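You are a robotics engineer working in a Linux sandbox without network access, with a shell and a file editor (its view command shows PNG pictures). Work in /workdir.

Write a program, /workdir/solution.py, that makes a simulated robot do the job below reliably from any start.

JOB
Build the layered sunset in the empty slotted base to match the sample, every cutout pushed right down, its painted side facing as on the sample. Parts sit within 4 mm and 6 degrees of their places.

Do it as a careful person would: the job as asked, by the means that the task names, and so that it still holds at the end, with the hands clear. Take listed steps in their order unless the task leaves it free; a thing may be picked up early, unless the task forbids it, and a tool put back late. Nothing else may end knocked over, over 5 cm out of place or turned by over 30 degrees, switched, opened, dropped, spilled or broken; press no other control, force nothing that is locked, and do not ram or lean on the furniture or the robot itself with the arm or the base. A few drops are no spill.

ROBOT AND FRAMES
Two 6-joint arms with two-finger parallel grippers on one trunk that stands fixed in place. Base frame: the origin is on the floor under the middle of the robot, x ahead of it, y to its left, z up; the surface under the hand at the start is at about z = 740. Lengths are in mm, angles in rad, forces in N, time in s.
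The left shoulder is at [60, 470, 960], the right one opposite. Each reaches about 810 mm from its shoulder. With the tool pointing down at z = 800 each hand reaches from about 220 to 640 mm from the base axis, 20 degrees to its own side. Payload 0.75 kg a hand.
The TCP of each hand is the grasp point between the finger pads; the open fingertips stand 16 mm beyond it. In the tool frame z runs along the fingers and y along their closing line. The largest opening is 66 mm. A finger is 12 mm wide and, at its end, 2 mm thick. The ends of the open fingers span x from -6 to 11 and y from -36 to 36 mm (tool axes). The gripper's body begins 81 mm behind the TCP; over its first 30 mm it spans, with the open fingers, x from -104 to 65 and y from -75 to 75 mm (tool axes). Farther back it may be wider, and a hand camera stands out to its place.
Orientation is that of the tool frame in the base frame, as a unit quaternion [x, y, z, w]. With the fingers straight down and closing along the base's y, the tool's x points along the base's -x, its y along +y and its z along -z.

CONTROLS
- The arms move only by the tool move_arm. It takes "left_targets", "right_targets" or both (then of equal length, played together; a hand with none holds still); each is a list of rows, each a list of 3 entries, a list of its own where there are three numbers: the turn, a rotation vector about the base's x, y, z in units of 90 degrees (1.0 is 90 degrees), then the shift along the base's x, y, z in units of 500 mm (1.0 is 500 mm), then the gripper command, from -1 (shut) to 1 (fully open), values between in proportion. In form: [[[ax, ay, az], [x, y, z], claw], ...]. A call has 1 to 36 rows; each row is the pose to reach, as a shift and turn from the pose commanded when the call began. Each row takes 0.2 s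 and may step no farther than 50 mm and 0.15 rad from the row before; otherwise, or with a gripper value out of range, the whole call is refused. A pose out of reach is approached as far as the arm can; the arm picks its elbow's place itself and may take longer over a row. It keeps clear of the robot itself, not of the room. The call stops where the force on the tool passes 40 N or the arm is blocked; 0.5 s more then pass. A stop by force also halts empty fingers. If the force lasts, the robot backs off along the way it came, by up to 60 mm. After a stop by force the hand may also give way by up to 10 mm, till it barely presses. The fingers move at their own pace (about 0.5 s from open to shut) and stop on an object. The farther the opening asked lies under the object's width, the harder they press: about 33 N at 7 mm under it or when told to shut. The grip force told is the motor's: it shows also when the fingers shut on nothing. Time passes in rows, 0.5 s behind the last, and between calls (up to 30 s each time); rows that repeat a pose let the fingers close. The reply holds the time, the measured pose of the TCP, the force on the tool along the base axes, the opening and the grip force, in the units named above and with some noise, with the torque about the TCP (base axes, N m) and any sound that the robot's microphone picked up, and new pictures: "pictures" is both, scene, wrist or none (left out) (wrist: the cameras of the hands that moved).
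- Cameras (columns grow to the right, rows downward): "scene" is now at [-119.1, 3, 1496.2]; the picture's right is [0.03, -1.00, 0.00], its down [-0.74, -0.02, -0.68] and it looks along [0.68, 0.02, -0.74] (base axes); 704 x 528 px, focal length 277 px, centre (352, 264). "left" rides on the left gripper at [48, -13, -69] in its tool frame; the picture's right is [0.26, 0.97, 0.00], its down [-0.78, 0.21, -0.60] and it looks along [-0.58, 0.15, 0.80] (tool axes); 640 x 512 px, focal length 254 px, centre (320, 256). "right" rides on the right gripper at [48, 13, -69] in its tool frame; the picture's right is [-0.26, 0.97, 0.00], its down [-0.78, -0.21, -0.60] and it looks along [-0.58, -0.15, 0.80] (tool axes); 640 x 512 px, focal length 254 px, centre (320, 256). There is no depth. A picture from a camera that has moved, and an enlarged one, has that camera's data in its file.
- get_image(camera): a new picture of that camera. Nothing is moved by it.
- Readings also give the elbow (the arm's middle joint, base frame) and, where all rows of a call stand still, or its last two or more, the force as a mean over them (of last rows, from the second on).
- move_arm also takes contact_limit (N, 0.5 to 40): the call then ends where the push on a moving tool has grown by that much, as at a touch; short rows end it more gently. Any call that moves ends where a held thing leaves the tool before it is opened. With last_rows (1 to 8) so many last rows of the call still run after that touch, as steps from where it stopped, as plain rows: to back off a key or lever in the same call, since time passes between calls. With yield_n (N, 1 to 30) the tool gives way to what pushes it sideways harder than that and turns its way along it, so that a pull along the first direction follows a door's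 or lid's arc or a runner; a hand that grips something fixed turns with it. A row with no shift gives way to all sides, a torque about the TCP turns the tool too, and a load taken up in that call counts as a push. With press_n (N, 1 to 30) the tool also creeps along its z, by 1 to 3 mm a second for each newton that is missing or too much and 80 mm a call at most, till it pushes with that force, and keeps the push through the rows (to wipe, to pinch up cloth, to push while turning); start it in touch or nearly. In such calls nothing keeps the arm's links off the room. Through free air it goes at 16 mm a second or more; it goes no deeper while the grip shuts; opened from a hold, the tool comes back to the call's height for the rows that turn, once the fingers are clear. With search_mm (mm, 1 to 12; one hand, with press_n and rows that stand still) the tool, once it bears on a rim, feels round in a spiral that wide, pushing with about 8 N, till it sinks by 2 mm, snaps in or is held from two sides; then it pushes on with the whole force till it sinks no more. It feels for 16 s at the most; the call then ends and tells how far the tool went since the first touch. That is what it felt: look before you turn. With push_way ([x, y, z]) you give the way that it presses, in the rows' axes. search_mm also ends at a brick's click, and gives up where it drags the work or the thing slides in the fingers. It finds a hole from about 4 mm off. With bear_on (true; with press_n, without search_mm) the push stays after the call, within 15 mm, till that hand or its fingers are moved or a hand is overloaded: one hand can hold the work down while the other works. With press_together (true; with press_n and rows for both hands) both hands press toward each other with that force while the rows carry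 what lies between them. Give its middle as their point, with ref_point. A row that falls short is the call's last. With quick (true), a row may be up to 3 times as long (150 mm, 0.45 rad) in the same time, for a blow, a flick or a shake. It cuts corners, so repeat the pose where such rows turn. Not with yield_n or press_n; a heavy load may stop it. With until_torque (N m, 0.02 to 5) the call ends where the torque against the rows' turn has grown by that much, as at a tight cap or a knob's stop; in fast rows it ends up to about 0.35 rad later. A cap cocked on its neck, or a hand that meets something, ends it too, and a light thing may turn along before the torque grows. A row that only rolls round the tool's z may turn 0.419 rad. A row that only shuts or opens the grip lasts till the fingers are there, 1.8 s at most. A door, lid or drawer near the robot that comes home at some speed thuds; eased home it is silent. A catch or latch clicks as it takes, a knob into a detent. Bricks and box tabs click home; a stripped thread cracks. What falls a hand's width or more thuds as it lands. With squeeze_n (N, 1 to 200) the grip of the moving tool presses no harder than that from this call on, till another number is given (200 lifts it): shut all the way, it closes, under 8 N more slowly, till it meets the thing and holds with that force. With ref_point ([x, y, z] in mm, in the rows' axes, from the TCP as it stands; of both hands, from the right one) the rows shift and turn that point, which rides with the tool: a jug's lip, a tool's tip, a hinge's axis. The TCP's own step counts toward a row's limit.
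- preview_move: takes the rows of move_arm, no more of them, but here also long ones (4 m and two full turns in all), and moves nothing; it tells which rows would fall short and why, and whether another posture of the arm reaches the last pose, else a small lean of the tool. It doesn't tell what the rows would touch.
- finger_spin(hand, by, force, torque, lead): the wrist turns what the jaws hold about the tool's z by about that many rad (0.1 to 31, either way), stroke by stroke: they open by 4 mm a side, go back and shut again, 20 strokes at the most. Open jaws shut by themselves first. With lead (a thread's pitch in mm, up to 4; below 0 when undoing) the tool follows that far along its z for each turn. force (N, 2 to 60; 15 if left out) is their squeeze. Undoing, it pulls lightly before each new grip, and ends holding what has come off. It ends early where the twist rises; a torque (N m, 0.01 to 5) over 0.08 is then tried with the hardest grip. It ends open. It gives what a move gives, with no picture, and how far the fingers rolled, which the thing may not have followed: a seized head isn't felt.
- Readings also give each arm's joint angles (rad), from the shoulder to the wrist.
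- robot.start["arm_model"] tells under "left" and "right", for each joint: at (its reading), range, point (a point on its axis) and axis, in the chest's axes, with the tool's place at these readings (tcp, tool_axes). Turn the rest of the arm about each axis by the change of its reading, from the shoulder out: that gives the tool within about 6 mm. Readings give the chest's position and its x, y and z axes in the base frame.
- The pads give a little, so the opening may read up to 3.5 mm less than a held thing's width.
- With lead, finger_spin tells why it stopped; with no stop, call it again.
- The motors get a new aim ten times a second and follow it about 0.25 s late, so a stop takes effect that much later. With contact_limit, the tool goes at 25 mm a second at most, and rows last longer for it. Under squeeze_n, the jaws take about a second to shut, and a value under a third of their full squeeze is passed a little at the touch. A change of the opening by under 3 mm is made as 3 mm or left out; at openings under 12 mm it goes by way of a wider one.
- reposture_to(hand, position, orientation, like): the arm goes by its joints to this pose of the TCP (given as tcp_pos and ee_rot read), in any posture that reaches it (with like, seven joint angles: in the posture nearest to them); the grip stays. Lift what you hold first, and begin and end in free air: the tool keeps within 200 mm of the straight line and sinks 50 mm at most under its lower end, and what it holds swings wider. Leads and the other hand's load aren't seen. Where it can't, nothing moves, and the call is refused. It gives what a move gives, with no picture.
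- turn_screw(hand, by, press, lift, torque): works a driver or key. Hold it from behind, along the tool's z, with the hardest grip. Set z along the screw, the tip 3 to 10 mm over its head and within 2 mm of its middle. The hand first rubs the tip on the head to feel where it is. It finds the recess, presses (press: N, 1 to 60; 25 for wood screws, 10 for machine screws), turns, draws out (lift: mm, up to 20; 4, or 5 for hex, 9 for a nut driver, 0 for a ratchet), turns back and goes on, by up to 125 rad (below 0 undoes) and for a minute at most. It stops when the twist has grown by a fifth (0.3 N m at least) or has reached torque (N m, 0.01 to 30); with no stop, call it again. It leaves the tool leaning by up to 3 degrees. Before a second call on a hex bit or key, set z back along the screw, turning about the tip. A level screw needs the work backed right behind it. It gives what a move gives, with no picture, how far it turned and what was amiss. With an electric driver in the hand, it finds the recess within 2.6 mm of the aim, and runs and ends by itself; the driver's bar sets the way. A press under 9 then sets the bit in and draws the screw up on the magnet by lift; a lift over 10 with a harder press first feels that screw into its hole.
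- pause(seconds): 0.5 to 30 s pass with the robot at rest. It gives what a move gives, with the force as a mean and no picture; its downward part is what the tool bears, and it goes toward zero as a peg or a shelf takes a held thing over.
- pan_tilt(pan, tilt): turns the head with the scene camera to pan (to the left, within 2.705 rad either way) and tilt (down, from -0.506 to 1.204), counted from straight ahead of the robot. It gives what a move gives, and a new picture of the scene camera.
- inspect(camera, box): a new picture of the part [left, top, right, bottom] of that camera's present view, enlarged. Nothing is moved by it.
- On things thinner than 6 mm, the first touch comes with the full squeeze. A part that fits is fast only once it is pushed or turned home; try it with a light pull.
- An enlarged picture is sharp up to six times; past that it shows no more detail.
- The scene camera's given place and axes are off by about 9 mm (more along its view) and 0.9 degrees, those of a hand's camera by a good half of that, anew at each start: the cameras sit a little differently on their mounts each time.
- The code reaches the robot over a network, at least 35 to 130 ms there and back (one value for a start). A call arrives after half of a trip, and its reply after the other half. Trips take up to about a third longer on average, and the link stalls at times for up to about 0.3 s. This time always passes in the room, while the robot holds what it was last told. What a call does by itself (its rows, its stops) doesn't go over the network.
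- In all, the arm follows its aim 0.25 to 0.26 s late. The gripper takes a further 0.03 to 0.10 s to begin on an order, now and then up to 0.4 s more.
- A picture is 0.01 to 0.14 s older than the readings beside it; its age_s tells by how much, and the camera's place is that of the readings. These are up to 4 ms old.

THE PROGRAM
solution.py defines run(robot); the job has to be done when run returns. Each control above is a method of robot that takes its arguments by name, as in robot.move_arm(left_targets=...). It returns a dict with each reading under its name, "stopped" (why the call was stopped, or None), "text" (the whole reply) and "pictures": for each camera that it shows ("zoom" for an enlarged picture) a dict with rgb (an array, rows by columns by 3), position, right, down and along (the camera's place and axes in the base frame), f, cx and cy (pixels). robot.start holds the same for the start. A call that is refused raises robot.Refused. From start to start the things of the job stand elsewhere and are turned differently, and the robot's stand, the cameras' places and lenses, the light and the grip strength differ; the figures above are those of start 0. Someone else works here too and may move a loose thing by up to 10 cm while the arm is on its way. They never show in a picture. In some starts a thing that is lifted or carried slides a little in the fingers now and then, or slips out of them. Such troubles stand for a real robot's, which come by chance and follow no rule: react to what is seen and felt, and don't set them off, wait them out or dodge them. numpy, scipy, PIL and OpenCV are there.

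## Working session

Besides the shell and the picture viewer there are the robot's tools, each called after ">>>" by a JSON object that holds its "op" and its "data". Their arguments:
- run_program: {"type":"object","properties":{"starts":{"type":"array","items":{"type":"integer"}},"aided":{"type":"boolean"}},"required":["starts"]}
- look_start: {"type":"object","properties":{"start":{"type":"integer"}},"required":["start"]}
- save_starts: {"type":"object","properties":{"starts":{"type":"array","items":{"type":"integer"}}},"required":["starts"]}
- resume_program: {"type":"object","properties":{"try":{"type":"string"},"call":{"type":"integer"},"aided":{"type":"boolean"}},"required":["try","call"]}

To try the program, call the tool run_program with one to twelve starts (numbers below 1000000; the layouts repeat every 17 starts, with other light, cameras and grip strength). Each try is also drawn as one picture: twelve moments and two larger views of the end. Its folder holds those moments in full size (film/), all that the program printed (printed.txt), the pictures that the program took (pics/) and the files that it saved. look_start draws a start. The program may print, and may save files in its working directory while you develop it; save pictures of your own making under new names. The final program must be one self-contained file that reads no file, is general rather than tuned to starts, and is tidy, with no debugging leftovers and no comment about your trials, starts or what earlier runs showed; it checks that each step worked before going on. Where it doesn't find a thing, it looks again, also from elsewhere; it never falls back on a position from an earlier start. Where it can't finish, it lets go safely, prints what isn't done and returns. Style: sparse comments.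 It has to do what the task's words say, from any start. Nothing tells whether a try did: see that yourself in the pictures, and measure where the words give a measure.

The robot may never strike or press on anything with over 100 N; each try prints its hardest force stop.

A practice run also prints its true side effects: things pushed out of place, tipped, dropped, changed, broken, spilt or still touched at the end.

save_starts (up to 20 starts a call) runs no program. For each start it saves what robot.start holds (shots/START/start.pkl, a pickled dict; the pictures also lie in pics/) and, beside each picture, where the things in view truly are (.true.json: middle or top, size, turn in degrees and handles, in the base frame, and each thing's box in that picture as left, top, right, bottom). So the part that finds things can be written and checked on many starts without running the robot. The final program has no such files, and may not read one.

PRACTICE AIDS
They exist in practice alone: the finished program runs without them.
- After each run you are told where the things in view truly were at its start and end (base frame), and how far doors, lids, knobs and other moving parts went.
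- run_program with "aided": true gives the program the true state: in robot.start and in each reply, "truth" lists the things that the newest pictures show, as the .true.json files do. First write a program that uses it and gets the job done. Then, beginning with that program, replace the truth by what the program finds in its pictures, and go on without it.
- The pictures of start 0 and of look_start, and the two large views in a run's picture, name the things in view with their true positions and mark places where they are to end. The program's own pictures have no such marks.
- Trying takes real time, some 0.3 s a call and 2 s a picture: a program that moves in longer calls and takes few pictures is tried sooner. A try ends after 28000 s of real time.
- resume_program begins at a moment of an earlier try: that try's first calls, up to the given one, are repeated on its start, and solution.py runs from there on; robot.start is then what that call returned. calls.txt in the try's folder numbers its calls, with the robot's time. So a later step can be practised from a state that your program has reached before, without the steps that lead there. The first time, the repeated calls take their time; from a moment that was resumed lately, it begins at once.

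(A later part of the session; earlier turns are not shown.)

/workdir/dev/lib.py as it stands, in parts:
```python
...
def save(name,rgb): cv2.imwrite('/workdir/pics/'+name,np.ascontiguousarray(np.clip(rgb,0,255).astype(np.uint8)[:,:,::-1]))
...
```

```bash
cd /workdir/runs/047_start304/pics; python3 - <<'E'
from PIL import Image,ImageDraw
fs=['226_left','228_left','231_left','234_left','235_zoom','239_left','261_left','263_zoom','389_left','391_zoom','458_left','460_zoom']
W=Image.new('RGB',(4*480,3*384))
for i,f in enumerate(fs):
    im=Image.open(f+'.png').convert('RGB');im.thumbnail((480,384));d=ImageDraw.Draw(im);d.text((3,3),f,fill=(255,255,0));W.paste(im,(i%4*480,i//4*384))
W.save('/workdir/pics/t.png')
E
sed -n 676,726p /workdir/runs/048_start304/log.txt | cut -c1-200
```

```text
FETCH sky left hold [  0.   0. 125.] z [0.17, 0.0, -0.98] D 445 cpu 106
  #222 l n16 miss [-0.5  2.3 -0.4] [ 5 -1  2  1  0  2] [ 1  1 -1 -1  1  1] 
      parts {}
   #222 sight block 1 0.79 n443 [-0.1 -0.2  0.2 -0.1  0.  -0.1]
  #223 l n3 miss [ 0.4 -2.  -0.1] [-4  2 -3 -1  1 -3] [-1  1  1 -1 -1  1] 
      parts {}
   #223 sight block 1 0.79 n455 [ 0.4  0.1 -0.2 -0.   0.   0. ]
  #224 l n6 miss [ 0.7 -0.3  1.2] [-3 -1 -3  5  1 -4] [ 1  1  1 -1 -1  1] 
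      parts {}
   #224 sight block 1 0.72 n415 [-0.2 -0.1  0.3  0.   0.1 -0. ]
    GRASP [-0.5  0.9 -0.8] [0.0, -0.4, 2.5]
  #226 l n6 miss [-1.4 -0.1 -1.6] [0 2 2 0 3 6] [ 0 -1 -1  1  1 -1] 
      parts {}
   #226 sight block 1 0.94 n147 [ 0.  -0.3  0.1 -0.   0.  -0. ]
 INSERT sky D 479
  #227 l n22 miss [-3.8 -2.2 -1.7] [-10   0   5   1  -1  -2] [-1  1 -1  1 -1 -1] 
      parts {}
   #227 sight base 0.82 n452 [ 0.1 -0.  -0.3  0.1  0.   0.1]
  #228 l n9 miss [3.1 1.5 0.3] [ 6 -1  1  2 -4  6] [ 1  1  1 -1 -1  1] 
      parts {}
   #228 sight base 0.84 n653 [ 0.3  0.2 -0.4  0.1  0.  -0. ]
   #228 piece sky 0.65 n205 [ 0.1 -0.3 -0.1  0.1 -0.   0.2]
   #228 piece sky 0.84 n303 [ 0.9  0.9 -1.4  2.3 -0.9  0.9]
    scores 0.40 0.70 [ 2.6  6.1 -1.2  2.2 -0.8  0.7]
    SIDE None 0.57 board 0.81 piece 0.98 n476 [-0.3 -0.2 -3.8  0.1  0.4 -0.1]
   #229 piece sky 0.62 n192 [-0.   0.4  0.1 -0.1  0.   0. ]
   #229 TAB [[-2.2, 3.6, 15.5], [-2.2, 3.9, 14.7]] [0.1 0.3 0.1] w 5.3 F [0.5, -0.6, -0.4]
  #230 l n3 miss [1.4 0.4 1.4] [ 3 -1 -4 -1  3 -1] [-1  1  1 -1 -1  1] 
    HOVER [[0.0, 1.0, 4.7], [0.0, 1.8, 5.0]]
  #231 l n3 miss [-0.5 -0.1  0.1] [-1  0  0  1  1 -1] [-1  1  1 -1 -1  1] 
    HOVER [[-0.1, -0.4, 3.7], [-0.1, -0.5, 3.5]]
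  #232 l n5 miss [-0.8  0.2 -0.7] [-2 -2  5  2 -4 -3] [ 1  1  1 -1 -1  1] 
      parts {}
   #232 sight base 0.87 n644 [-0.1  0.1 -0.2  0.   0.1 -0. ]
   #232 piece sky 0.91 n309 [-0.   0.9  0.1  2.3  0.   0.7]
   #232 piece sky 0.89 n298 [-2.   1.  -0.8  2.3  2.4  0.8]
    scores 0.69 0.74 [-7.3  0.  -0.7 -0.   2.3  0.1]
   #232 TAB [[-0.5, 5.2, -7.3], [-0.5, 7.1, -7.3]] [2.4 0.  0.7] w 5.3 F [0.2, -1.5, 0.3]
  #233 l n3 miss [0.7 1.1 0.3] [-2 -2  1 11  0 -7] [ 1  1 -1 -1  1  1] 
      parts {}
   #233 sight base 0.85 n619 [ 0.3 -0.1  0.1 -0.  -0.  -0. ]
   #233 piece sky 0.97 n264 [-0.1  0.2  0.1  1.8  0.1  0.6]
   #233 piece sky 0.91 n103 [-0.5 -0.3 -0.1  0.3  1.5  0.3]
    scores 0.80 0.75 [-3.9  2.3 -0.1  0.8  1.5  0.4]
   #233 TAB [[-2.1, 0.0, -13.4], [-2.1, 0.0, -14.3]] [-0.   0.3  0. ] w 5.3 F [-2.8, 3.0, 3.3]
  #234 l n1 miss [ 0.5 -0.1  0. ] [ 1  1 -1 -1 -1  3] [0 0 0 0 0 0] 
  #236 l n4 miss [-0.3  0.6 -1.2] [-1  0  4  3 -3 -1] [ 0 -1 -1  1  1 -1] 
      parts {}
   #236 sight base 0.90 n1022 [-0.5  0.   0.3 -0.1  0.1  0.1]
   #236 piece sky 1.00 n327 [-0.1  0.   1.6 -0.   0.8  0. ]
    PROUD 2.7
```

View /workdir/pics/t.png

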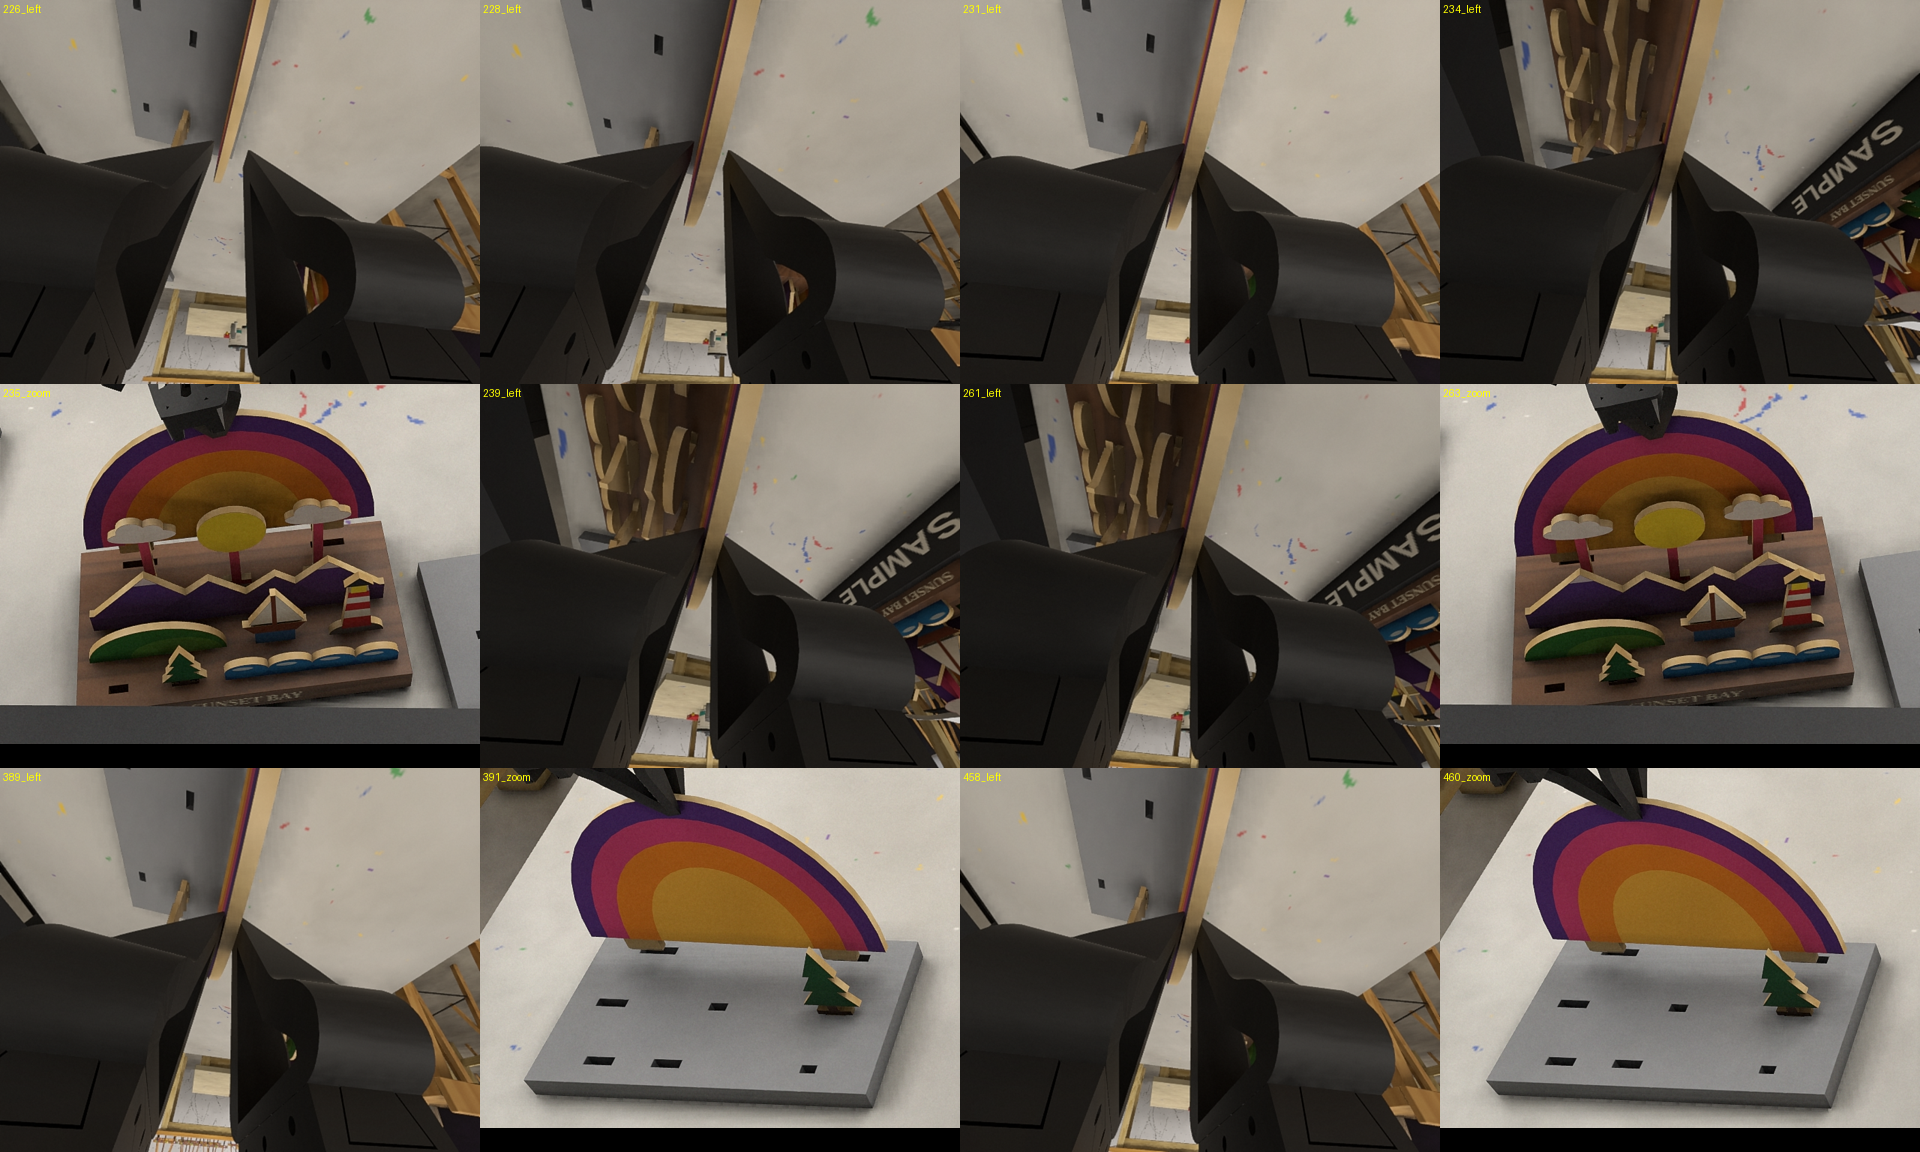

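```bash
cd /workdir/dev; cat src/c_vision.py; cat src/f_belief.py; cat ../runs/047_start304/pics/391_zoom.json
```

```text
# ---------------------------------------------------------------- seeing

GAMMA = 1.8


def sample(image, uv):
    return cv2.remap(image, uv[..., 0].astype(np.float32), uv[..., 1].astype(np.float32), cv2.INTER_LINEAR,
                     borderMode=cv2.BORDER_REPLICATE)


def look_up(maps, layer, u, v):
    rows, cols = maps.shape[1:]
    cell = v.clip(0, rows - 1).astype(np.int32) * cols + u.clip(0, cols - 1).astype(np.int32)
    return maps.ravel()[cell + layer * rows * cols]


def tone(light):
    """Edges are weighed in this scale, but placed in that of the light itself, which is what a lens blurs."""
    value = light ** (1 / GAMMA)
    return (np.log(value + 0.3) + value) / 2


def uncovered(eye, points, items, own):
    """Which points no item hides; the first so many items are those that the points lie on."""
    keep = np.ones(len(points), bool)
    for k, (shape, T) in enumerate(items):
        back = inv(T)
        keep[keep] = ~shape.hides(place(back, eye), place(back, points[keep]), -0.15 if k < own else 1.0)
    return keep


class Fit:
    """Of the edge points shown, the close ones lie on the picture's edges; info is how certain they make the pose T."""

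    def __init__(self, T, points=np.zeros((0, 3)), close=np.zeros(0, bool), info=None, score=0.0):
        self.T, self.points, self.close, self.info, self.score = T, points, close, info, score
        self.shown, self.count = len(close), close.sum()
        self.share = self.count / max(self.shown, 1)
        self.evidence = self.count - 0.4 * self.shown


class View:
    """A picture. Poses in its methods lead from a model, a list of (shape, pose), to the camera."""

    def __init__(self, picture):
        self.rgb = picture["rgb"].astype(np.float32)
        self.f = float(picture["f"])
        self.centre = np.array([picture["cx"], picture["cy"]], float) - 0.5
        axes = np.array([picture["right"], picture["down"], picture["along"]], float).T
        self.camera = pose(Rotation.from_matrix(axes).as_matrix(), picture["position"])
        self.size = np.array(self.rgb.shape[1::-1])
        self.free = np.ones(self.rgb.shape[:2], np.uint8)
        self.light = cv2.GaussianBlur((self.rgb / (self.rgb.mean() + 5)) ** GAMMA, (0, 0), 0.7)
        self.maps = {}

    def pixel(self, points):
        return points[..., :2] / points[..., 2:].clip(5) * self.f + self.centre

    def open_at(self, uv, border=3):
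        inside = ((uv > border) & (uv < self.size - 1 - border)).all(-1)
        u, v = np.moveaxis(np.where(inside[..., None], uv + 0.5, 0).astype(int), -1, 0)
        return inside & (self.free[v, u] > 0)

    def edges(self, model, T, others=(), step=4.0, border=3):
        """The model's edge points that this view should show, their normals in it, and their darker side."""
        eye = inv(T)[:3, 3]
        e = np.concatenate([(s.edges.reshape(-1, 5, 3) @ M[:3, :3].T) + np.outer([1, 0, 0, 0, 0], M[:3, 3])
                            for s, M in model])
        sight = eye - e[:, 0]
        e = e[((e[:, 2] * sight).sum(1) > 0) | ((e[:, 3] * sight).sum(1) > 0)]
        seen = place(T, e[:, 0])
        uv = self.pixel(seen)
        way = self.pixel(place(T, e[:, 0] + e[:, 1])) - uv
        length = norm(way) * (self.open_at(uv, border) if border > 0 else 1) * (seen[:, 2] > 15)
        keep = np.diff(np.floor(np.cumsum(length) / step), prepend=0) > 0
        keep[keep] = uncovered(eye, e[keep, 0], list(model) + list(others), len(model))
        e, uv, way = e[keep], uv[keep], way[keep]
        normal = np.c_[-way[:, 1], way[:, 0]] / norm(way)[:, None]
        side = ((self.pixel(place(T, e[:, 0] + e[:, 4])) - uv) * normal).sum(1)
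        return e[:, 0], normal, np.sign(side.round(6))

    def find_edges(self, uv, normal, dark, reach):
        """Offset of the best edge near each point along its normal, and whether there is one."""
        s = np.arange(-reach - 1.5, reach + 1.6, 0.5)
        line = uv[:, None] + normal[:, None] * s[:, None]
        beside = np.c_[normal[:, 1], -normal[:, 0]][:, None]
        light = sum(sample(self.light, line + beside * k) for k in (-1.2, 0, 1.2)) / 3
        slope, contrast = (p[:, 2:] - p[:, :-2] for p in (light, tone(light)))
        size = norm(slope) * (slope.sum(2) * dark[:, None] <= 0) * self.open_at(line[:, 1:-1], 1)
        a, b, c, contrast = size[:, :-2], size[:, 1:-1], size[:, 2:], norm(contrast[:, 1:-1])
        peak = (b >= a) & (b > c) & (contrast > 0.02) & (a > 0) & (c > 0)
        at = s[2:-2] + 0.25 * (a - c) / np.minimum(a - 2 * b + c, -1e-9) * peak
        worth = peak * contrast / (contrast + 0.1) * np.exp(-0.7 * (at / reach) ** 2)
        best = np.arange(len(uv)), worth.argmax(1)
        return at[best], worth[best] > 0, contrast[best] / (contrast[best] + 0.06)

    def refine(self, model, T, prior, info, others=(), reaches=(5, 3, 2, 1.5), step=4.0):
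        """Lays the model's edges on the picture's. info is the certainty of the prior, in the model's axes."""
        fit = Fit(T)
        for reach in reaches:
            points, normal, dark = self.edges(model, T, others, step)
            if len(points) < 8:
                return Fit(T)
            uv = self.pixel(place(T, points))
            offset, found, strength = self.find_edges(uv, normal, dark, reach)
            goal = uv + normal * offset[:, None]
            for scale in (0.6, 0.45, 0.33, 0.33):
                seen = place(T, points)
                miss = ((goal - self.pixel(seen)) * normal).sum(1)
                pull = np.c_[normal, -(normal * seen[:, :2]).sum(1) / seen[:, 2]] * self.f / seen[:, 2:] @ T[:3, :3]
                J = np.c_[pull, np.cross(points, pull)]
                weight = found * strength / (1 + (miss / (scale * reach)) ** 2) ** 2 / max(1.0, reach / 1.5) ** 2
                own = J.T @ (J * weight[:, None])
                T = T @ twist(np.linalg.solve(own + info, J.T @ (weight * miss) + info @ untwist(inv(T) @ prior)))
            fit = Fit(T, points, found & (abs(miss) < 0.8), own, (found * strength * np.exp(-(miss / 0.7) ** 2)).mean())
        return fit

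    def edge_maps(self, blur):
        """For eight directions, how near each pixel is to an edge with that normal."""
        if blur not in self.maps:
            smooth = cv2.GaussianBlur(tone(self.light), (0, 0), 0.8)
            gx, gy = (cv2.Sobel(smooth, -1, dx, 1 - dx, scale=0.125) for dx in (1, 0))
            xx, xy, yy = (gx * gx).sum(2), (gx * gy).sum(2), (gy * gy).sum(2)
            size, angle = np.sqrt(xx + yy), np.arctan2(2 * xy, xx - yy)
            size = (size - 0.012).clip(0)
            size *= self.free / (size + 0.04)
            disc = cv2.getStructuringElement(cv2.MORPH_ELLIPSE, (2 * blur - 1,) * 2)
            maps = np.array([cv2.GaussianBlur(cv2.dilate(size * np.cos(angle - k * np.pi / 4).clip(0) ** 2, disc),
                                              (0, 0), 0.7 * blur) for k in range(8)], np.float32)
            maps = (maps - 0.5 * maps.mean(0)) * self.free + 0.12 * (1 - self.free)
            self.maps[blur] = np.pad(maps.astype(np.float32), ((0, 0), (1, 1), (1, 1)), constant_values=0.12)
        return self.maps[blur]

    def project(self, points, poses):
        """Columns and rows of the points in the padded maps, for a thousand of the poses at a time."""
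        K = np.array([[self.f, 0, self.centre[0] + 1.5], [0, self.f, self.centre[1] + 1.5], [0, 0, 1]])
        P, points = (K @ poses[:, :3]).astype(np.float32), np.c_[points, np.ones(len(points))].T.astype(np.float32)
        for k in range(0, len(P), 1000):
            u, v, w = np.moveaxis(P[k:k + 1000] @ points, 1, 0)
            yield u / w.clip(5), v / w.clip(5)

    def rate(self, maps, layer, points, poses):
        """Mean of the padded maps over the points, for each pose."""
        return np.concatenate([look_up(maps, layer, u, v).mean(1) for u, v in self.project(points, poses)])

    def scores(self, model, prior, moves, others=(), blur=3):
        """How well the model's edges match after each of the moves (rows for twist), and where that puts them."""
        points, normal, _ = self.edges(model, prior, others, 3.0)
        if len(points) < 8:
            return np.zeros(len(moves)), np.zeros((len(moves), 1, 2))
        some = slice(None, None, 1 + len(points) // 260)
        layer = np.round(np.arctan2(normal[:, 1], normal[:, 0]) * 8 / np.pi).astype(int) % 8
        poses = prior @ twist(moves)
        return (self.rate(self.edge_maps(blur), layer[some], points[some], poses),
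                self.pixel(place(poses, points[::1 + len(points) // 8])))

    def search(self, model, prior, info, moves, others=(), blur=3, tries=4):
        """The best fit from among the prior and the prior after each of the moves."""
        scores, marks = self.scores(model, prior, moves, others, blur)
        starts = [prior]
        for _ in range(tries):
            best = scores.argmax()
            starts.append(prior @ twist(moves[best]))
            scores[norm(marks - marks[best]).max(1) < 2.5 * blur] = -1
        reaches = (2.2 * blur, 1.5 * blur, 3, 2, 1.5)
        best = max((self.refine(model, T, prior, info, others, reaches, 6.0) for T in starts), key=lambda f: f.score)
        return self.refine(model, best.T, prior, info, others, (2, 1.5))


def refine_jointly(shots, T, prior, info, reaches=(4, 3, 2, 1.5, 1.5)):
    """Refines a pose by several shots: (view, pose from the common frame to its camera, model, others)."""
    for reach in reaches:
        fits = [view.refine(model, back @ T, back @ T, 3 * info, others, (reach,), 3.0)
                for view, back, model, others in shots]
        pull, total = info @ untwist(inv(T) @ prior), info
        for fit, shot in zip(fits, shots):
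            if fit.count:
                pull, total = pull + (fit.info + 3 * info) @ untwist(inv(shot[1] @ T) @ fit.T), total + fit.info
        T = T @ twist(np.linalg.solve(total, pull))
    return T, fits


def certainty(*sigmas):
    return np.diag(np.array(sigmas, float) ** -2)


def stand(layout):
    return [(CUTOUTS[kind], shift(x, y, 0)) for kind, x, y in layout]
# ---------------------------------------------------------------- what is known


class Belief:
    """A Kalman filter over named groups of unknowns. A "where" is a function that makes a pose of them."""

    def __init__(self):
        self.mean, self.cov, self.index = np.zeros(0), np.zeros((0, 0)), {}

    def __getitem__(self, name):
        return self.mean[self.index[name]]

    def set(self, name, value, sigmas):
        if name not in self.index:
            self.index[name] = len(self.mean) + np.arange(len(sigmas))
            self.mean, self.cov = np.pad(self.mean, (0, len(sigmas))), np.pad(self.cov, (0, len(sigmas)))
        i = self.index[name]
        self.cov[i] = self.cov[:, i] = 0
        self.mean[i], self.cov[i, i] = value, np.square(sigmas)

    def state(self):
        return self.mean.copy(), self.cov.copy(), dict(self.index)

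    def restore(self, state):
        self.mean, self.cov, self.index = state

    def loosen(self, name, sigmas, keep=1.0):
        i = self.index[name]
        self.mean[i] *= keep
        self.cov[i] *= keep
        self.cov[:, i] *= keep
        self.cov[i, i] += np.square(sigmas)

    def surprise(self, slope, value, sigmas):
        miss = value - slope @ self.mean
        return miss @ np.linalg.solve(slope @ self.cov @ slope.T + np.diag(np.square(sigmas)), miss)

    def learn(self, slope, value, sigmas):
        """Takes in a measurement that is linear in the unknowns."""
        gain = self.cov @ slope.T @ inv(slope @ self.cov @ slope.T + np.diag(np.square(sigmas)))
        self.mean = self.mean + gain @ (value - slope @ self.mean)
        self.cov = self.cov - gain @ slope @ self.cov
        self.cov = (self.cov + self.cov.T) / 2

    def predict(self, where):
        """The pose, its slope by the unknowns, and its covariance."""
        T, nudged = where(), []
        for i, value in enumerate(self.mean.copy()):
            self.mean[i] += 1e-4
            nudged.append(where())
            self.mean[i] = value
        change = inv(T) @ np.array(nudged)
        slope = np.c_[change[:, :3, 3], turn_of(change[:, :3, :3])].T / 1e-4
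        return T, slope, slope @ self.cov @ slope.T + np.diag([0.1] * 3 + [0.0005] * 3) ** 2

    def match(self, view, where, model, others=()):
        """Seeks the model in the view, as far round its expected place as that is in doubt."""
        T, _, cov = self.predict(where)
        moves = np.random.default_rng(0).normal(size=(30000, 6)) @ np.linalg.cholesky(2 * cov).T
        points = view.edges(model, T, others, 12.0)[0]
        if len(points) < 4:
            return Fit(T)
        doubt = np.median(view.pixel(place(T @ twist(moves[:40]), points)).std(0).max(1))
        count, blur = int(np.clip(12 * doubt ** 3, 300, len(moves))), 2 + (doubt > 8) + (doubt > 14)
        return view.search(model, T, inv(2 * cov), moves[:count], others, blur, 1 + count // 5000)

    def absorb(self, where, fit):
        before = self.mean.copy()
        for _ in range(2):
            T, slope, cov = self.predict(where)
            gain = self.cov @ slope.T @ inv(cov)
            self.mean = before + gain @ (untwist(inv(T) @ fit.T) + slope @ (self.mean - before))
        after = inv(inv(cov) + fit.info * min(1, 100 / fit.count))
        self.cov = self.cov - gain @ (cov - after) @ gain.T
        self.cov = (self.cov + self.cov.T) / 2


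class Trouble(Exception):
    """A step did not go as planned."""


class Stand:
    """A board on the table, with what stands in it."""

    def __init__(self, name, board, belief, fixed=()):
        self.name, self.board, self.belief, self.fixed = name, board, belief, list(fixed)
        self.pieces = []

    def found(self):
        return self in self.belief.index

    def spot(self):
        return self.belief[self]

    def pose(self):
        return flat(self.spot(), self.board.top)

    def turn_round(self):
        self.belief.mean[self.belief.index[self][2]] = wrap(self.spot()[2] + np.pi)

    def model(self, without=()):
        return [(self.board, SAME)] + self.fixed + [(p.shape, p.at) for p in self.pieces if p not in without]

    def items(self, without=()):
        return moved(self.pose(), self.model(without)) if self.found() else []


class Loose(Stand):
    """Takes the place of a board for a piece that lies about, or that the other hand holds out."""

    def begin(self, origin, offset, sigmas):
        self.origin = origin
        self.belief.set(self, offset, sigmas)

    def pose(self):
        return self.origin() @ twist(self.spot())

    def model(self, without=()):
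        return super().model(without)[1:]


class Piece:
    """A cutout; at is its pose on its stand, or in the tip frame of the hand that has it."""

    def __init__(self, kind, stand, at, slot):
        self.kind, self.shape, self.stand = kind, CUTOUTS[kind], None
        self.home, self.slot, self.taken = (stand, at), slot, None
        self.tried, self.tries = [], 0  # the holds taken on it, and the deliveries begun with the last
        self.loose, self.in_the_way = Loose(kind, None, stand.belief), False
        self.last, self.patience = None, 10  # its pose when it was last lost, and how much more it is sought
        self.put(stand, at)

    def lose(self, last=None):
        if last is not None or self.stand:
            self.last = self.pose() if last is None else last
        self.put(None, None)

    def put(self, stand, at):
        if self.stand:
            self.stand.pieces.remove(self)
        self.stand, self.at = stand, at
        if stand:
            stand.pieces.append(self)

    def pose(self):
        return self.stand.pose() @ self.at


class Slot:
    def __init__(self, kind, at):
        self.kind, self.shape, self.at = kind, CUTOUTS[kind], at


def moved(T, model):
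    return [(shape, T @ M) for shape, M in model]
{"position": [-120.3, 0.0, 1494.4], "right": [0.0004, -1.0, 0.0], "down": [-0.7503, -0.0003, -0.6611], "along": [0.6611, 0.0002, -0.7503], "f": 1707.8, "cx": 1192.8, "cy": 212.3, "age_s": 0.021}
```

```bash
cd /workdir/dev; cat src/g_arm.py; sed -n 1,225p src/b_things.py
```

```text
# ---------------------------------------------------------------- moving an arm

SLACK = np.array([4.5, 14, 5, 2.5, 4.5, 7]) / 1000  # how far each joint trails its command, by friction
SCATTER = np.array([2.5, 4, 5, 5, 6, 6]) / 1000  # how much its resting place varies
STIFFNESS = np.array([150, 265, 227, 30, 37, 20]) * 1000.0  # N mm per rad
SLOP = np.array([0.6, 0.6, 0.6, 0.003, 0.003, 0.003])


class Arm:
    """Poses given to it and told by it are those of the tip frame, with the arm's errors as far as they are known."""

    def __init__(self, robot, name, belief):
        start = robot.start
        self.robot, self.name, self.belief = robot, name, belief
        self.side = 1 if name == "left" else -1
        self.root = pose(np.transpose(start["chest axes"]), start["chest position"]) @ shift(
            *start["arm_model"][name]["point"][1])
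        belief.set((name, "root"), 0, [3] * 3 + [0.005] * 3)
        belief.set((name, "joints"), 0, [0.02, 0.015, 0.015, 0.05, 0.03, 0.03])
        belief.set((name, "tool"), 0, [1.5] * 3 + [0.005] * 3)
        belief.set((name, "slop"), 0, SLOP)
        self.mount = None
        self.read(start)
        self.command, self.lean, self.claw = self.tool, np.zeros(6), 1.0
        self.whole = View(start["pictures"][name])
        self.mount = inv(self.tool) @ self.whole.camera
        self.fingers = inv(self.mount) @ TIP  # from the tip frame to the camera
        self.boxes = body_boxes(self.side)
        self.body = np.concatenate([box.skin(step) for box, step in zip(self.boxes, (9, 9, 9, 20))])
        self.held, self.calibrated = None, False
        self.lead = Belief()  # by how much the joints' commands have to lead them
        self.lead.set("origin", 0, [5] * 3 + [0.015] * 3)
        self.lead.set("sag", 0, [0.02] * 6)
        self.lead.set("slack", SLACK, 0.3 * SLACK)
        self.lead.set("steady", 0, [0.005] * 6)
        self.lead.set("passing", 0, [0.004] * 6)

    def read(self, reply):
        self.reply, self.view = reply, None
        self.tool = pose(Rotation.from_quat(reply[self.name + "_ee_rot"]).as_matrix(), reply[self.name + "_tcp_pos"])
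        self.opening = reply[self.name + "_gripper_width"]
        if self.mount is not None and self.name in (reply.get("pictures") or ()):
            self.view = View(reply["pictures"][self.name])
            self.tool[:3, :3] = self.view.camera[:3, :3] @ self.mount[:3, :3].T  # told with more digits
            mask_fingers(self.view, self.fingers, self.opening)
        self.q = joints_for(inv(self.root) @ self.tool)

    def errors(self):
        root, joints, tool, slop = (self.belief[self.name, part] for part in ("root", "joints", "tool", "slop"))
        return self.root @ twist(root), joints, TIP @ twist(tool + slop)

    def tip(self, q=None):
        root, joints, tool = self.errors()
        return root @ frames((self.q if q is None else q) + joints)[-1] @ tool

    def joints(self, tips):
        root, joints, tool = self.errors()
        return joints_for(inv(root) @ tips @ inv(tool)) - joints

    def camera(self):
        return self.tip() @ inv(self.fingers)

    def stretch(self, tips):
        """Distance of the wrist from the shoulder."""
        return norm(tips[..., :3, 3] - (HAND + TIP[2, 3]) * tips[..., :3, 2] - self.root[:3, 3])

    def sweep(self, a, b, step):
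        """Joint angles from a to b, so that no part of the hand goes much farther than step at once."""
        A, B = frames(a)[-1], frames(b)[-1]
        way = max(norm(B[:3, 3] - A[:3, 3]), 330 * abs(b - a).max(), 330 * norm(turn_of(A[:3, :3].T @ B[:3, :3])))
        return np.linspace(a, b, 2 + int(way / step))[1:]

    def line(self, goal, step, start=None):
        start = self.tip() if start is None else start
        way = untwist(inv(start) @ goal)
        count = 1 + int(max(norm(way[:3]), 150 * norm(way[3:])) / step)
        return self.joints(start @ twist(way * np.linspace(0, 1, count + 1)[1:, None]))

    def lead_slope(self, q):
        T = frames(q)[-1]
        J = jacobian(q, T[:3, 3])
        origin = inv(J)
        origin[:, 3:] = origin[:, 3:] @ T[:3, :3]
        return np.c_[origin, np.diag(J[2] / 400), np.diag(self.lean), np.eye(6), np.eye(6)]

    def aims(self, path, forces):
        """The joint commands that lead through the path while the tip pushes with the forces."""
        q, aims, self.lean = self.q, [], np.zeros(6)
        for goal, force in zip(path, np.broadcast_to(forces, (len(path), 3))):
            going = abs(goal - q) > 0.0012
            self.lean, q = np.where(going, np.sign(goal - q), self.lean), np.where(going, goal, q)
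            bend = jacobian(q, (frames(q)[-1] @ TIP)[:3, 3])[:3].T @ force / STIFFNESS
            aims.append(q + (self.lead_slope(q) @ self.lead.mean).clip(-0.12, 0.12) + bend)
        return np.array(aims + aims[-1:])

    def age(self, start):
        """What was learnt of the small errors at the start posture holds less at this one."""
        keep = np.exp(-abs(self.q - start).max() / 0.25)
        fresh = np.sqrt(max(1 - keep ** 2, 0.1))
        self.belief.loosen((self.name, "slop"), SLOP * fresh, keep)
        self.lead.loosen("passing", [0.004 * fresh] * 6, keep)

    def set_opening(self, opening):
        if opening is not None:
            self.claw = float(np.clip(opening / 33 - 1, -1, 1))

    def send(self, aims, look):
        """Commands the tool poses one after the other, in rows and calls of the allowed size."""
        poses = [self.command]
        for aim in aims:
            way = untwist(inv(poses[-1]) @ aim)
            count = 1 + int(max(norm(way[:3]) / 48, norm(way[3:]) / 0.145))
            poses += list(poses[-1] @ twist(np.linspace(0 * way, way, count + 1)[1:]))
        for k in range(1, len(poses), 36):
            start, batch = self.q, poses[k:k + 36]
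            rows = [[(turn_of(T[:3, :3] @ self.command[:3, :3].T) * 2 / np.pi).tolist(),
                     ((T - self.command)[:3, 3] / 500).tolist(), self.claw] for T in batch]
            self.read(self.robot.move_arm(**{self.name + "_targets": rows},
                                          pictures="wrist" if look and k + 36 >= len(poses) else "none"))
            self.age(start)
            self.command, stopped = batch[-1], self.reply["stopped"]
            if stopped:
                self.command, self.lean = self.tool, np.zeros(6)
                self.lead.set("origin", 0, [5] * 3 + [0.015] * 3)
            if self.held and self.opening < 2.5:
                piece, self.held = self.held, None
                piece.lose(self.tip() @ piece.at)
                raise Trouble(f"the {piece.kind} has slipped from the fingers")
            if stopped:
                raise Trouble(f"a move was stopped: {stopped}")

    def follow(self, path, opening=None, look=False, force=None):
        """Goes through the joint angles; a force is given where the tip may touch something."""
        if not in_range(np.array(path), 0.06).all():
            raise Trouble(f"the {self.name} arm does not reach there")
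        self.set_opening(opening)
        aims = self.aims(path, 0 if force is None else force)
        self.send(self.root @ frames(aims)[-1], look)
        if force is None and abs(self.q - path[-1]).max() < 0.12:
            lesson = self.lead_slope(self.q), aims[-1] - self.q, SCATTER + SLACK * (self.lean == 0)
            if self.lead.surprise(*lesson) > 25:
                log("    SURPRISE", self.lead.surprise(*lesson))
                self.lead.loosen("origin", [6] * 3 + [0.02] * 3)
            self.lead.learn(*lesson)

    def go(self, goal, step=15, **options):
        self.follow(self.line(goal, step), **options)

    def stay(self, opening=None, look=False, rows=1):
        self.set_opening(opening)
        self.send([self.command] * rows, look)

    def back_off(self):
        """Lifts the hand a little, and towards the middle of the arm's reach."""
        tip = self.tip()
        inward = (self.root[:3, 3] - tip[:3, 3]) * [1, 1, 0] * (self.stretch(tip) - 450) / 4000
        self.send([shift(*(inward + 30 * UP)) @ self.command], False)

    def draw_back(self, far):
        self.go(self.tip() @ shift(0, 0, -far), 8, force=0)

    def take(self, piece, at):
        piece.put(None, at)
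        self.held, piece.taken, piece.tries = piece, at, 0

    def lowered(self, at, by):
        """That pose of the held piece, made so much lower along the camera's line of sight to its tabs."""
        ray = self.held.shape.feet.mean(0) - inv(self.fingers @ at)[:3, 3]
        return at @ shift(-by * ray[0] / ray[2], 0, -by)

    def items(self):
        tip = self.tip()
        return [(box, tip) for box in self.boxes + finger_boxes(self.opening)]

    def skin(self, opening):
        held = [place(self.held.at, self.held.shape.skin(8))] if self.held else []
        return np.concatenate([self.body, finger_skin(opening)] + held)

    def room(self, q, skin, items):
        """Clearance of hand and forearm from each item at each row of joint angles; nil if those are out of range."""
        forearm = self.root @ frames(q)[2]
        least = clearance(np.outer(np.arange(0, -300, -25), UP), forearm, items, 55.0) - 30
        return np.minimum(least, clearance(skin, self.tip(q), items)) * in_range(q)
# ---------------------------------------------------------------- the things

TABLE_Z = 740.0
THICK, TAB_DEPTH, TAPER = 6.0, 14.0, 2.5


class Shape:
    """A solid in a box, with points along its edges and points of known colour."""

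    def __init__(self, low, high):
        self.low, self.high = np.array(low, float), np.array(high, float)
        self.edges = np.zeros((0, 15))
        self.colours = []

    def edge(self, a, b, face1, face2, dark=(0, 0, 0)):
        a, b = np.array(a, float), np.array(b, float)
        n = max(1, round(norm(b - a) / 0.8))
        points = a + (b - a) * ((np.arange(n) + 0.5) / n)[:, None]
        rest = np.tile(np.r_[(b - a) / n, face1, face2, dark], (n, 1))
        self.edges = np.r_[self.edges, np.c_[points, rest]]

    def solid(self, points, grow):
        return np.ones(points.shape[:-1], bool)

    def gap(self, points):
        beyond = np.maximum(self.low - points, points - self.high)
        return norm(beyond.clip(0)) + beyond.max(-1).clip(None, 0)

    def skin(self, step):
        """Points on the box's sides and on its face towards z."""
        points = grid(*(np.linspace(a, b, 2 + int((b - a) / step)) for a, b in zip(self.low, self.high)))
        return points[(points == self.high).any(1) | (points == self.low)[:, :2].any(1)]

    def faces(self):
        """Polygons that together cover the solid from wherever it is seen."""
        corners = grid(*zip(self.low, self.high))
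        return corners[[(1, 3, 7, 5), (0, 1, 3, 2), (4, 5, 7, 6), (0, 1, 5, 4), (2, 3, 7, 6)], :]

    def hides(self, eye, points, grow):
        ray = points - eye
        ray = np.where(abs(ray) < 1e-9, 1e-9, ray)
        a, b = (self.low - grow - eye) / ray, (self.high + grow - eye) / ray
        near, far = np.minimum(a, b).max(1).clip(0), np.maximum(a, b).min(1).clip(None, 1)
        hit = near < far
        t = near[hit, None] + (far - near)[hit, None] * np.linspace(0, 1, 32)
        hit[hit] = self.solid(eye + ray[hit, None] * t[..., None], grow).any(1)
        return hit


class Board(Shape):
    def __init__(self, length, width, height, colour, slots=()):
        x, y = length / 2, width / 2
        super().__init__((-x, -y, -height), (x, y, 0))
        self.top, self.slots = TABLE_Z + height, slots
        for a, b, side in self.sides(0, 0, x, y):
            self.edge(a, b, UP, side)
        for x0, y0, half_x, half_y in slots:
            for a, b, side in self.sides(x0, y0, half_x, half_y):
                self.edge(a, b, UP, UP, -side)
        self.colours = [(*p, 0, colour) for p in grid(np.linspace(8 - x, x - 8, 9), np.linspace(8 - y, y - 8, 5))]

    @staticmethod
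    def sides(x0, y0, x, y):
        c = [(x0 - x, y0 - y, 0), (x0 + x, y0 - y, 0), (x0 + x, y0 + y, 0), (x0 - x, y0 + y, 0)]
        return zip(c, c[1:] + c[:1], (-Y, X, Y, -X))


class Cutout(Shape):
    """body: the outline above the shoulder, from right to left; tabs: (middle, length) of each;
    grips: (x, z) at which to hold it by its faces; pinches: (x, z, turn, width) at which to hold it by its edges."""
    CELL = 0.2

    def __init__(self, body, tabs, colours, grips, pinches=(), lines=()):
        self.tabs, self.grips = tabs, grips
        self.pinches = [*pinches, *((x, -10, 0, length) for x, length in tabs)]
        self.feet = np.array([(x, 0, -TAB_DEPTH) for x, _ in tabs])
        ring = [(x, z, THICK / 2) for x, z in body]
        for x, length in tabs:
            for s in (-1, 1):
                ring += [(x + s * length / 2, 0, THICK / 2), (x + s * length / 2, TAPER - TAB_DEPTH, THICK / 2),
                         (x + s * (length / 2 - 1.5), -TAB_DEPTH, 1.8)][::-s]
        ring = np.array(ring)
        self.outline = ring[:, :2]
        (x0, z0), (x1, z1) = self.outline.min(0), self.outline.max(0)
        super().__init__((x0, -THICK / 2, z0), (x1, THICK / 2, z1))
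        way = np.roll(self.outline, -1, 0) - self.outline
        out = np.c_[way[:, 1], 0 * way[:, 0], -way[:, 0]] / norm(way)[:, None]
        for (xa, za, ya), (xb, zb, yb), side, before in zip(ring, np.roll(ring, -1, 0), out, np.roll(out, 1, 0)):
            for s in (-1, 1):
                self.edge((xa, s * ya, za), (xb, s * yb, zb), s * Y, side)
            if side @ before < np.cos(25 * DEG):
                self.edge((xa, -ya, za), (xa, ya, za), side, before)
        for line in lines:
            for (xa, za), (xb, zb) in zip(line, line[1:]):
                self.edge((xa, -THICK / 2, za), (xb, -THICK / 2, zb), -Y, -Y)
        self.colours = [(x, -THICK / 2, z, colour) for colour, points in colours.items() for x, z in points]
        self.corner = np.array([x0, z0]) - 5
        mask = np.zeros((int((z1 - z0 + 10) / self.CELL), int((x1 - x0 + 10) / self.CELL)), np.uint8)
        cv2.fillPoly(mask, [np.round((self.outline - self.corner) / self.CELL * 16).astype(np.int32)], 1, shift=4)
        self.outside = self.CELL * (cv2.distanceTransform(1 - mask, cv2.DIST_L2, 5)
                                    - cv2.distanceTransform(mask, cv2.DIST_L2, 5))
        self.middle, self.weight = self.inside(400).mean(0), mask.sum() * self.CELL ** 2 * 3.5e-5  # in N

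    def distance(self, x, z):
        rows, cols = self.outside.shape
        return self.outside[np.round((z - self.corner[1]) / self.CELL).astype(int).clip(0, rows - 1),
                            np.round((x - self.corner[0]) / self.CELL).astype(int).clip(0, cols - 1)]

    def solid(self, points, grow):
        return self.distance(points[..., 0], points[..., 2]) < 2 * grow

    def gap(self, points):
        within = points.clip(self.low - 4, self.high + 4)
        inplane = self.distance(within[..., 0], within[..., 2])
        inplane = np.hypot(inplane.clip(0), norm((points - within)[..., ::2]))
        return np.hypot(inplane, (abs(points[..., 1]) - THICK / 2).clip(0))

    def skin(self, step):
        points = self.edges[:, :3]
        return points[::int(step / 0.8)]

    def faces(self):
        return [np.insert(self.outline, 1, y, axis=1) for y in np.linspace(-THICK / 2, THICK / 2, 4)]

    def ring(self, count):
        """The outline as a closed line of so many equal stretches."""
        x, z = np.r_[self.outline, self.outline[:1]].T
        along = np.r_[0, np.cumsum(np.hypot(np.diff(x), np.diff(z)))]
        t = np.linspace(0, along[-1], count + 1)
        return np.c_[np.interp(t, along, x), 0 * t, np.interp(t, along, z)]

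    def inside(self, count):
        points = np.random.default_rng(0).uniform(self.low, self.high, (10 * count, 3))
        return points[self.solid(points, 0)][:count]


def arc(x, z, a, b, start, end, n):
    return [(x + a * np.cos(t), z + b * np.sin(t)) for t in np.linspace(start, end, n + 1) * DEG]


def mirrored(half):
    return half + [(-x, z) for x, z in half[::-1] if abs(x) > 1e-6]


def on_stem(head):
    stem = [(12, 0), (12, 6), (4, 6)]
    return stem + head + [(-x, z) for x, z in stem[::-1]]


CUTOUTS = {
    "wave": Cutout(
        mirrored([(68, 0)] + arc(51, 11, 17, 10, 0, 165, 11) + [(34, 11)] + arc(17, 11, 17, 10, 15, 165, 10) + [(0, 11)]),
        [(-38, 20), (38, 20)], {"blue": [(x, 8) for x in (-55, -35, -15, 15, 35, 55)]},
        [(-17, 8), (17, 8), (-48, 8), (48, 8)], [(x, 10.5, 90, 21) for x in (-56, -17, 17, 56)]),
    "hill": Cutout(
        arc(0, 0, 54, 40, 0, 180, 22), [(-26, 20), (26, 20)], {"green": [(-35, 10), (-15, 20), (0, 8), (15, 20), (35, 10)]},
        [(0, 24), (-20, 20), (20, 20)], [(0, 20, 90, 40)]),
    "short pine": Cutout(
        mirrored([(10.5, 0), (10.5, 5), (4, 5), (4, 7.8), (17, 7.8), (7.4, 19.8), (13.3, 19.8), (5.7, 31.7), (9.35, 31.7),
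                  (0, 52)]),
        [(0, 10)], {"green": [(0, 14), (0, 26)]},
        [(0, 22), (0, 32)], [(0, 7, 0, 34), (0, 20, 0, 26.5), (0, 32, 0, 18.5)]),
    "tall pine": Cutout(
        mirrored([(13.5, 0), (13.5, 5), (4, 5), (4, 11.4), (22, 11.4), (9.6, 28.9), (17.2, 28.9), (7.4, 46.4),
                  (12.1, 46.4), (0, 76)]),
        [(0, 14)], {"green": [(0, 18), (0, 34), (0, 50)]},
        [(0, 36), (0, 50)], [(0, 0, 0, 27), (0, 11.5, 0, 44), (0, 29, 0, 34.5), (0, 47, 0, 24)]),
    "sailboat": Cutout(
        [(16, 0), (16, 16), (17, 16), (25, 27), (1.8, 27), (1.8, 30), (23, 30), (1.8, 69), (1.8, 70), (-1.8, 70),
         (-1.8, 62), (-20, 30), (-1.8, 30), (-1.8, 27), (-25, 27), (-17, 16), (-16, 16), (-16, 0)],
        [(0, 18)], {"blue": [(-8, 8), (8, 8)]},
        [(0, 36), (1, 47)], [(0, 7, 0, 32), (0, 27, 0, 50)]),
    "lighthouse": Cutout(
        mirrored(arc(0, 0, 22, 13, 0, 57.4, 5) + [(8, 62), (6, 62), (6, 70), (11, 70), (0, 81)]),
        [(0, 22)], {"red": [(0, 16), (0, 40)]},
        [(0, 52)], [(0, 0, 0, 44), (0, 23, 0, 22.5), (0, 50, 0, 18.5)]),
    "mountain": Cutout(
        [(118, 0), (118, 22), (115, 22), (72, 64), (46, 38), (30, 52), (6, 30), (-22, 56), (-41, 38.5), (-70, 70),
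         (-115, 22), (-118, 22), (-118, 0)],
        [(-50, 24), (50, 24)], {"purple": [(x, z) for x in (-100, -70, -45, -20, 30, 50, 72, 100) for z in (10, 26)]},
        [(-22, 36), (30, 34), (-66, 44), (68, 40)], [(6, 18, 90, 35.5), (29, 26, 90, 52), (-22, 28, 90, 56)]),
    "sun": Cutout(
        on_stem([(4, 49.5)] + arc(0, 76, 27, 27, -75, 255, 22) + [(-4, 49.5)]),
        [(0, 16)], {"yellow": [(0, 76), (-14, 76), (14, 76), (0, 62), (0, 90)]},
        [(0, 80)], [(0, 3, 0, 24), (0, 36, 0, 8)] + [(0, 76, turn, 54) for turn in (-45, 0, 45)]),
    "cloud": Cutout(
        on_stem(arc(0, 84, 26, 8, -81, 49, 9) + arc(8, 89, 9, 9, 25, 131, 5) + arc(-8, 91, 11, 11, 45, 165, 6)
                + arc(0, 84, 26, 8, 136.5, 261, 9)),
        [(0, 12)], {"red": [(0, 25), (0, 60)]},
        [(0, 81)], [(0, 3, 0, 24), (0, 30, 0, 8), (0, 55, 0, 8), (0, 84, 0, 52), (-13, 89, 90, 25)]),
    "sky": Cutout(
        arc(0, 0, 120, 150, 0, 180, 22), [(-80, 28), (80, 28)],
        {"purple": arc(0, 0, 113, 141, 10, 170, 6), "red": arc(0, 0, 97, 121, 10, 170, 6),
         "orange": arc(0, 0, 76, 97, 10, 170, 6), "yellow": arc(0, 0, 40, 55, 20, 160, 4)},
        [(0, 125), (-40, 115), (40, 115)], lines=[arc(0, 0, a, b, 0, 180, 22) for a, b in ((106, 132), (88, 110), (62, 84))]),
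}
# Where the cutouts stand in the sample, low ones first, and on each of the two drying blocks.
DESIGN = [("wave", 52, -56), ("hill", -66, -28), ("short pine", -46, -56), ("mountain", 0, 0), ("sailboat", 26, -28),
          ("tall pine", -98, -56), ("lighthouse", 92, -28), ("sun", 0, 28), ("cloud", -68, 28), ("cloud", 68, 28),
          ("sky", 0, 56)]
RACKS = [[("sky", 0, 55), ("lighthouse", -95, 0), ("cloud", -10, 0), ("tall pine", 85, 0), ("hill", -55, -55),
          ("short pine", 80, -55)],
         [("mountain", 0, 55), ("sun", -90, 0), ("sailboat", 0, 0), ("cloud", 90, 0), ("wave", 0, -55)]]


def slots_for(layout, play_x, play_y):
    return [(x + middle, y, length / 2 + play_x, THICK / 2 + play_y)
            for kind, x, y in layout for middle, length in CUTOUTS[kind].tabs]


BASE = Board(260, 146, 24, "wood", slots_for(DESIGN, 0.5, 0.28))
BLOCKS = [Board(260, 150, 20, "grey", slots_for(rack, 1.0, 0.7)) for rack in RACKS]
PLINTH = Board(280, 160, 70, "black")
PLINTH.colours = [(x, -80, z, "black") for x in (-125, -105, 105, 125) for z in (-20, -50)]
PLATE = Shape((-300, -700, 700), (173, 700, 819))
TABLE = Shape((0, -900, 600), (1200, 900, TABLE_Z))
```

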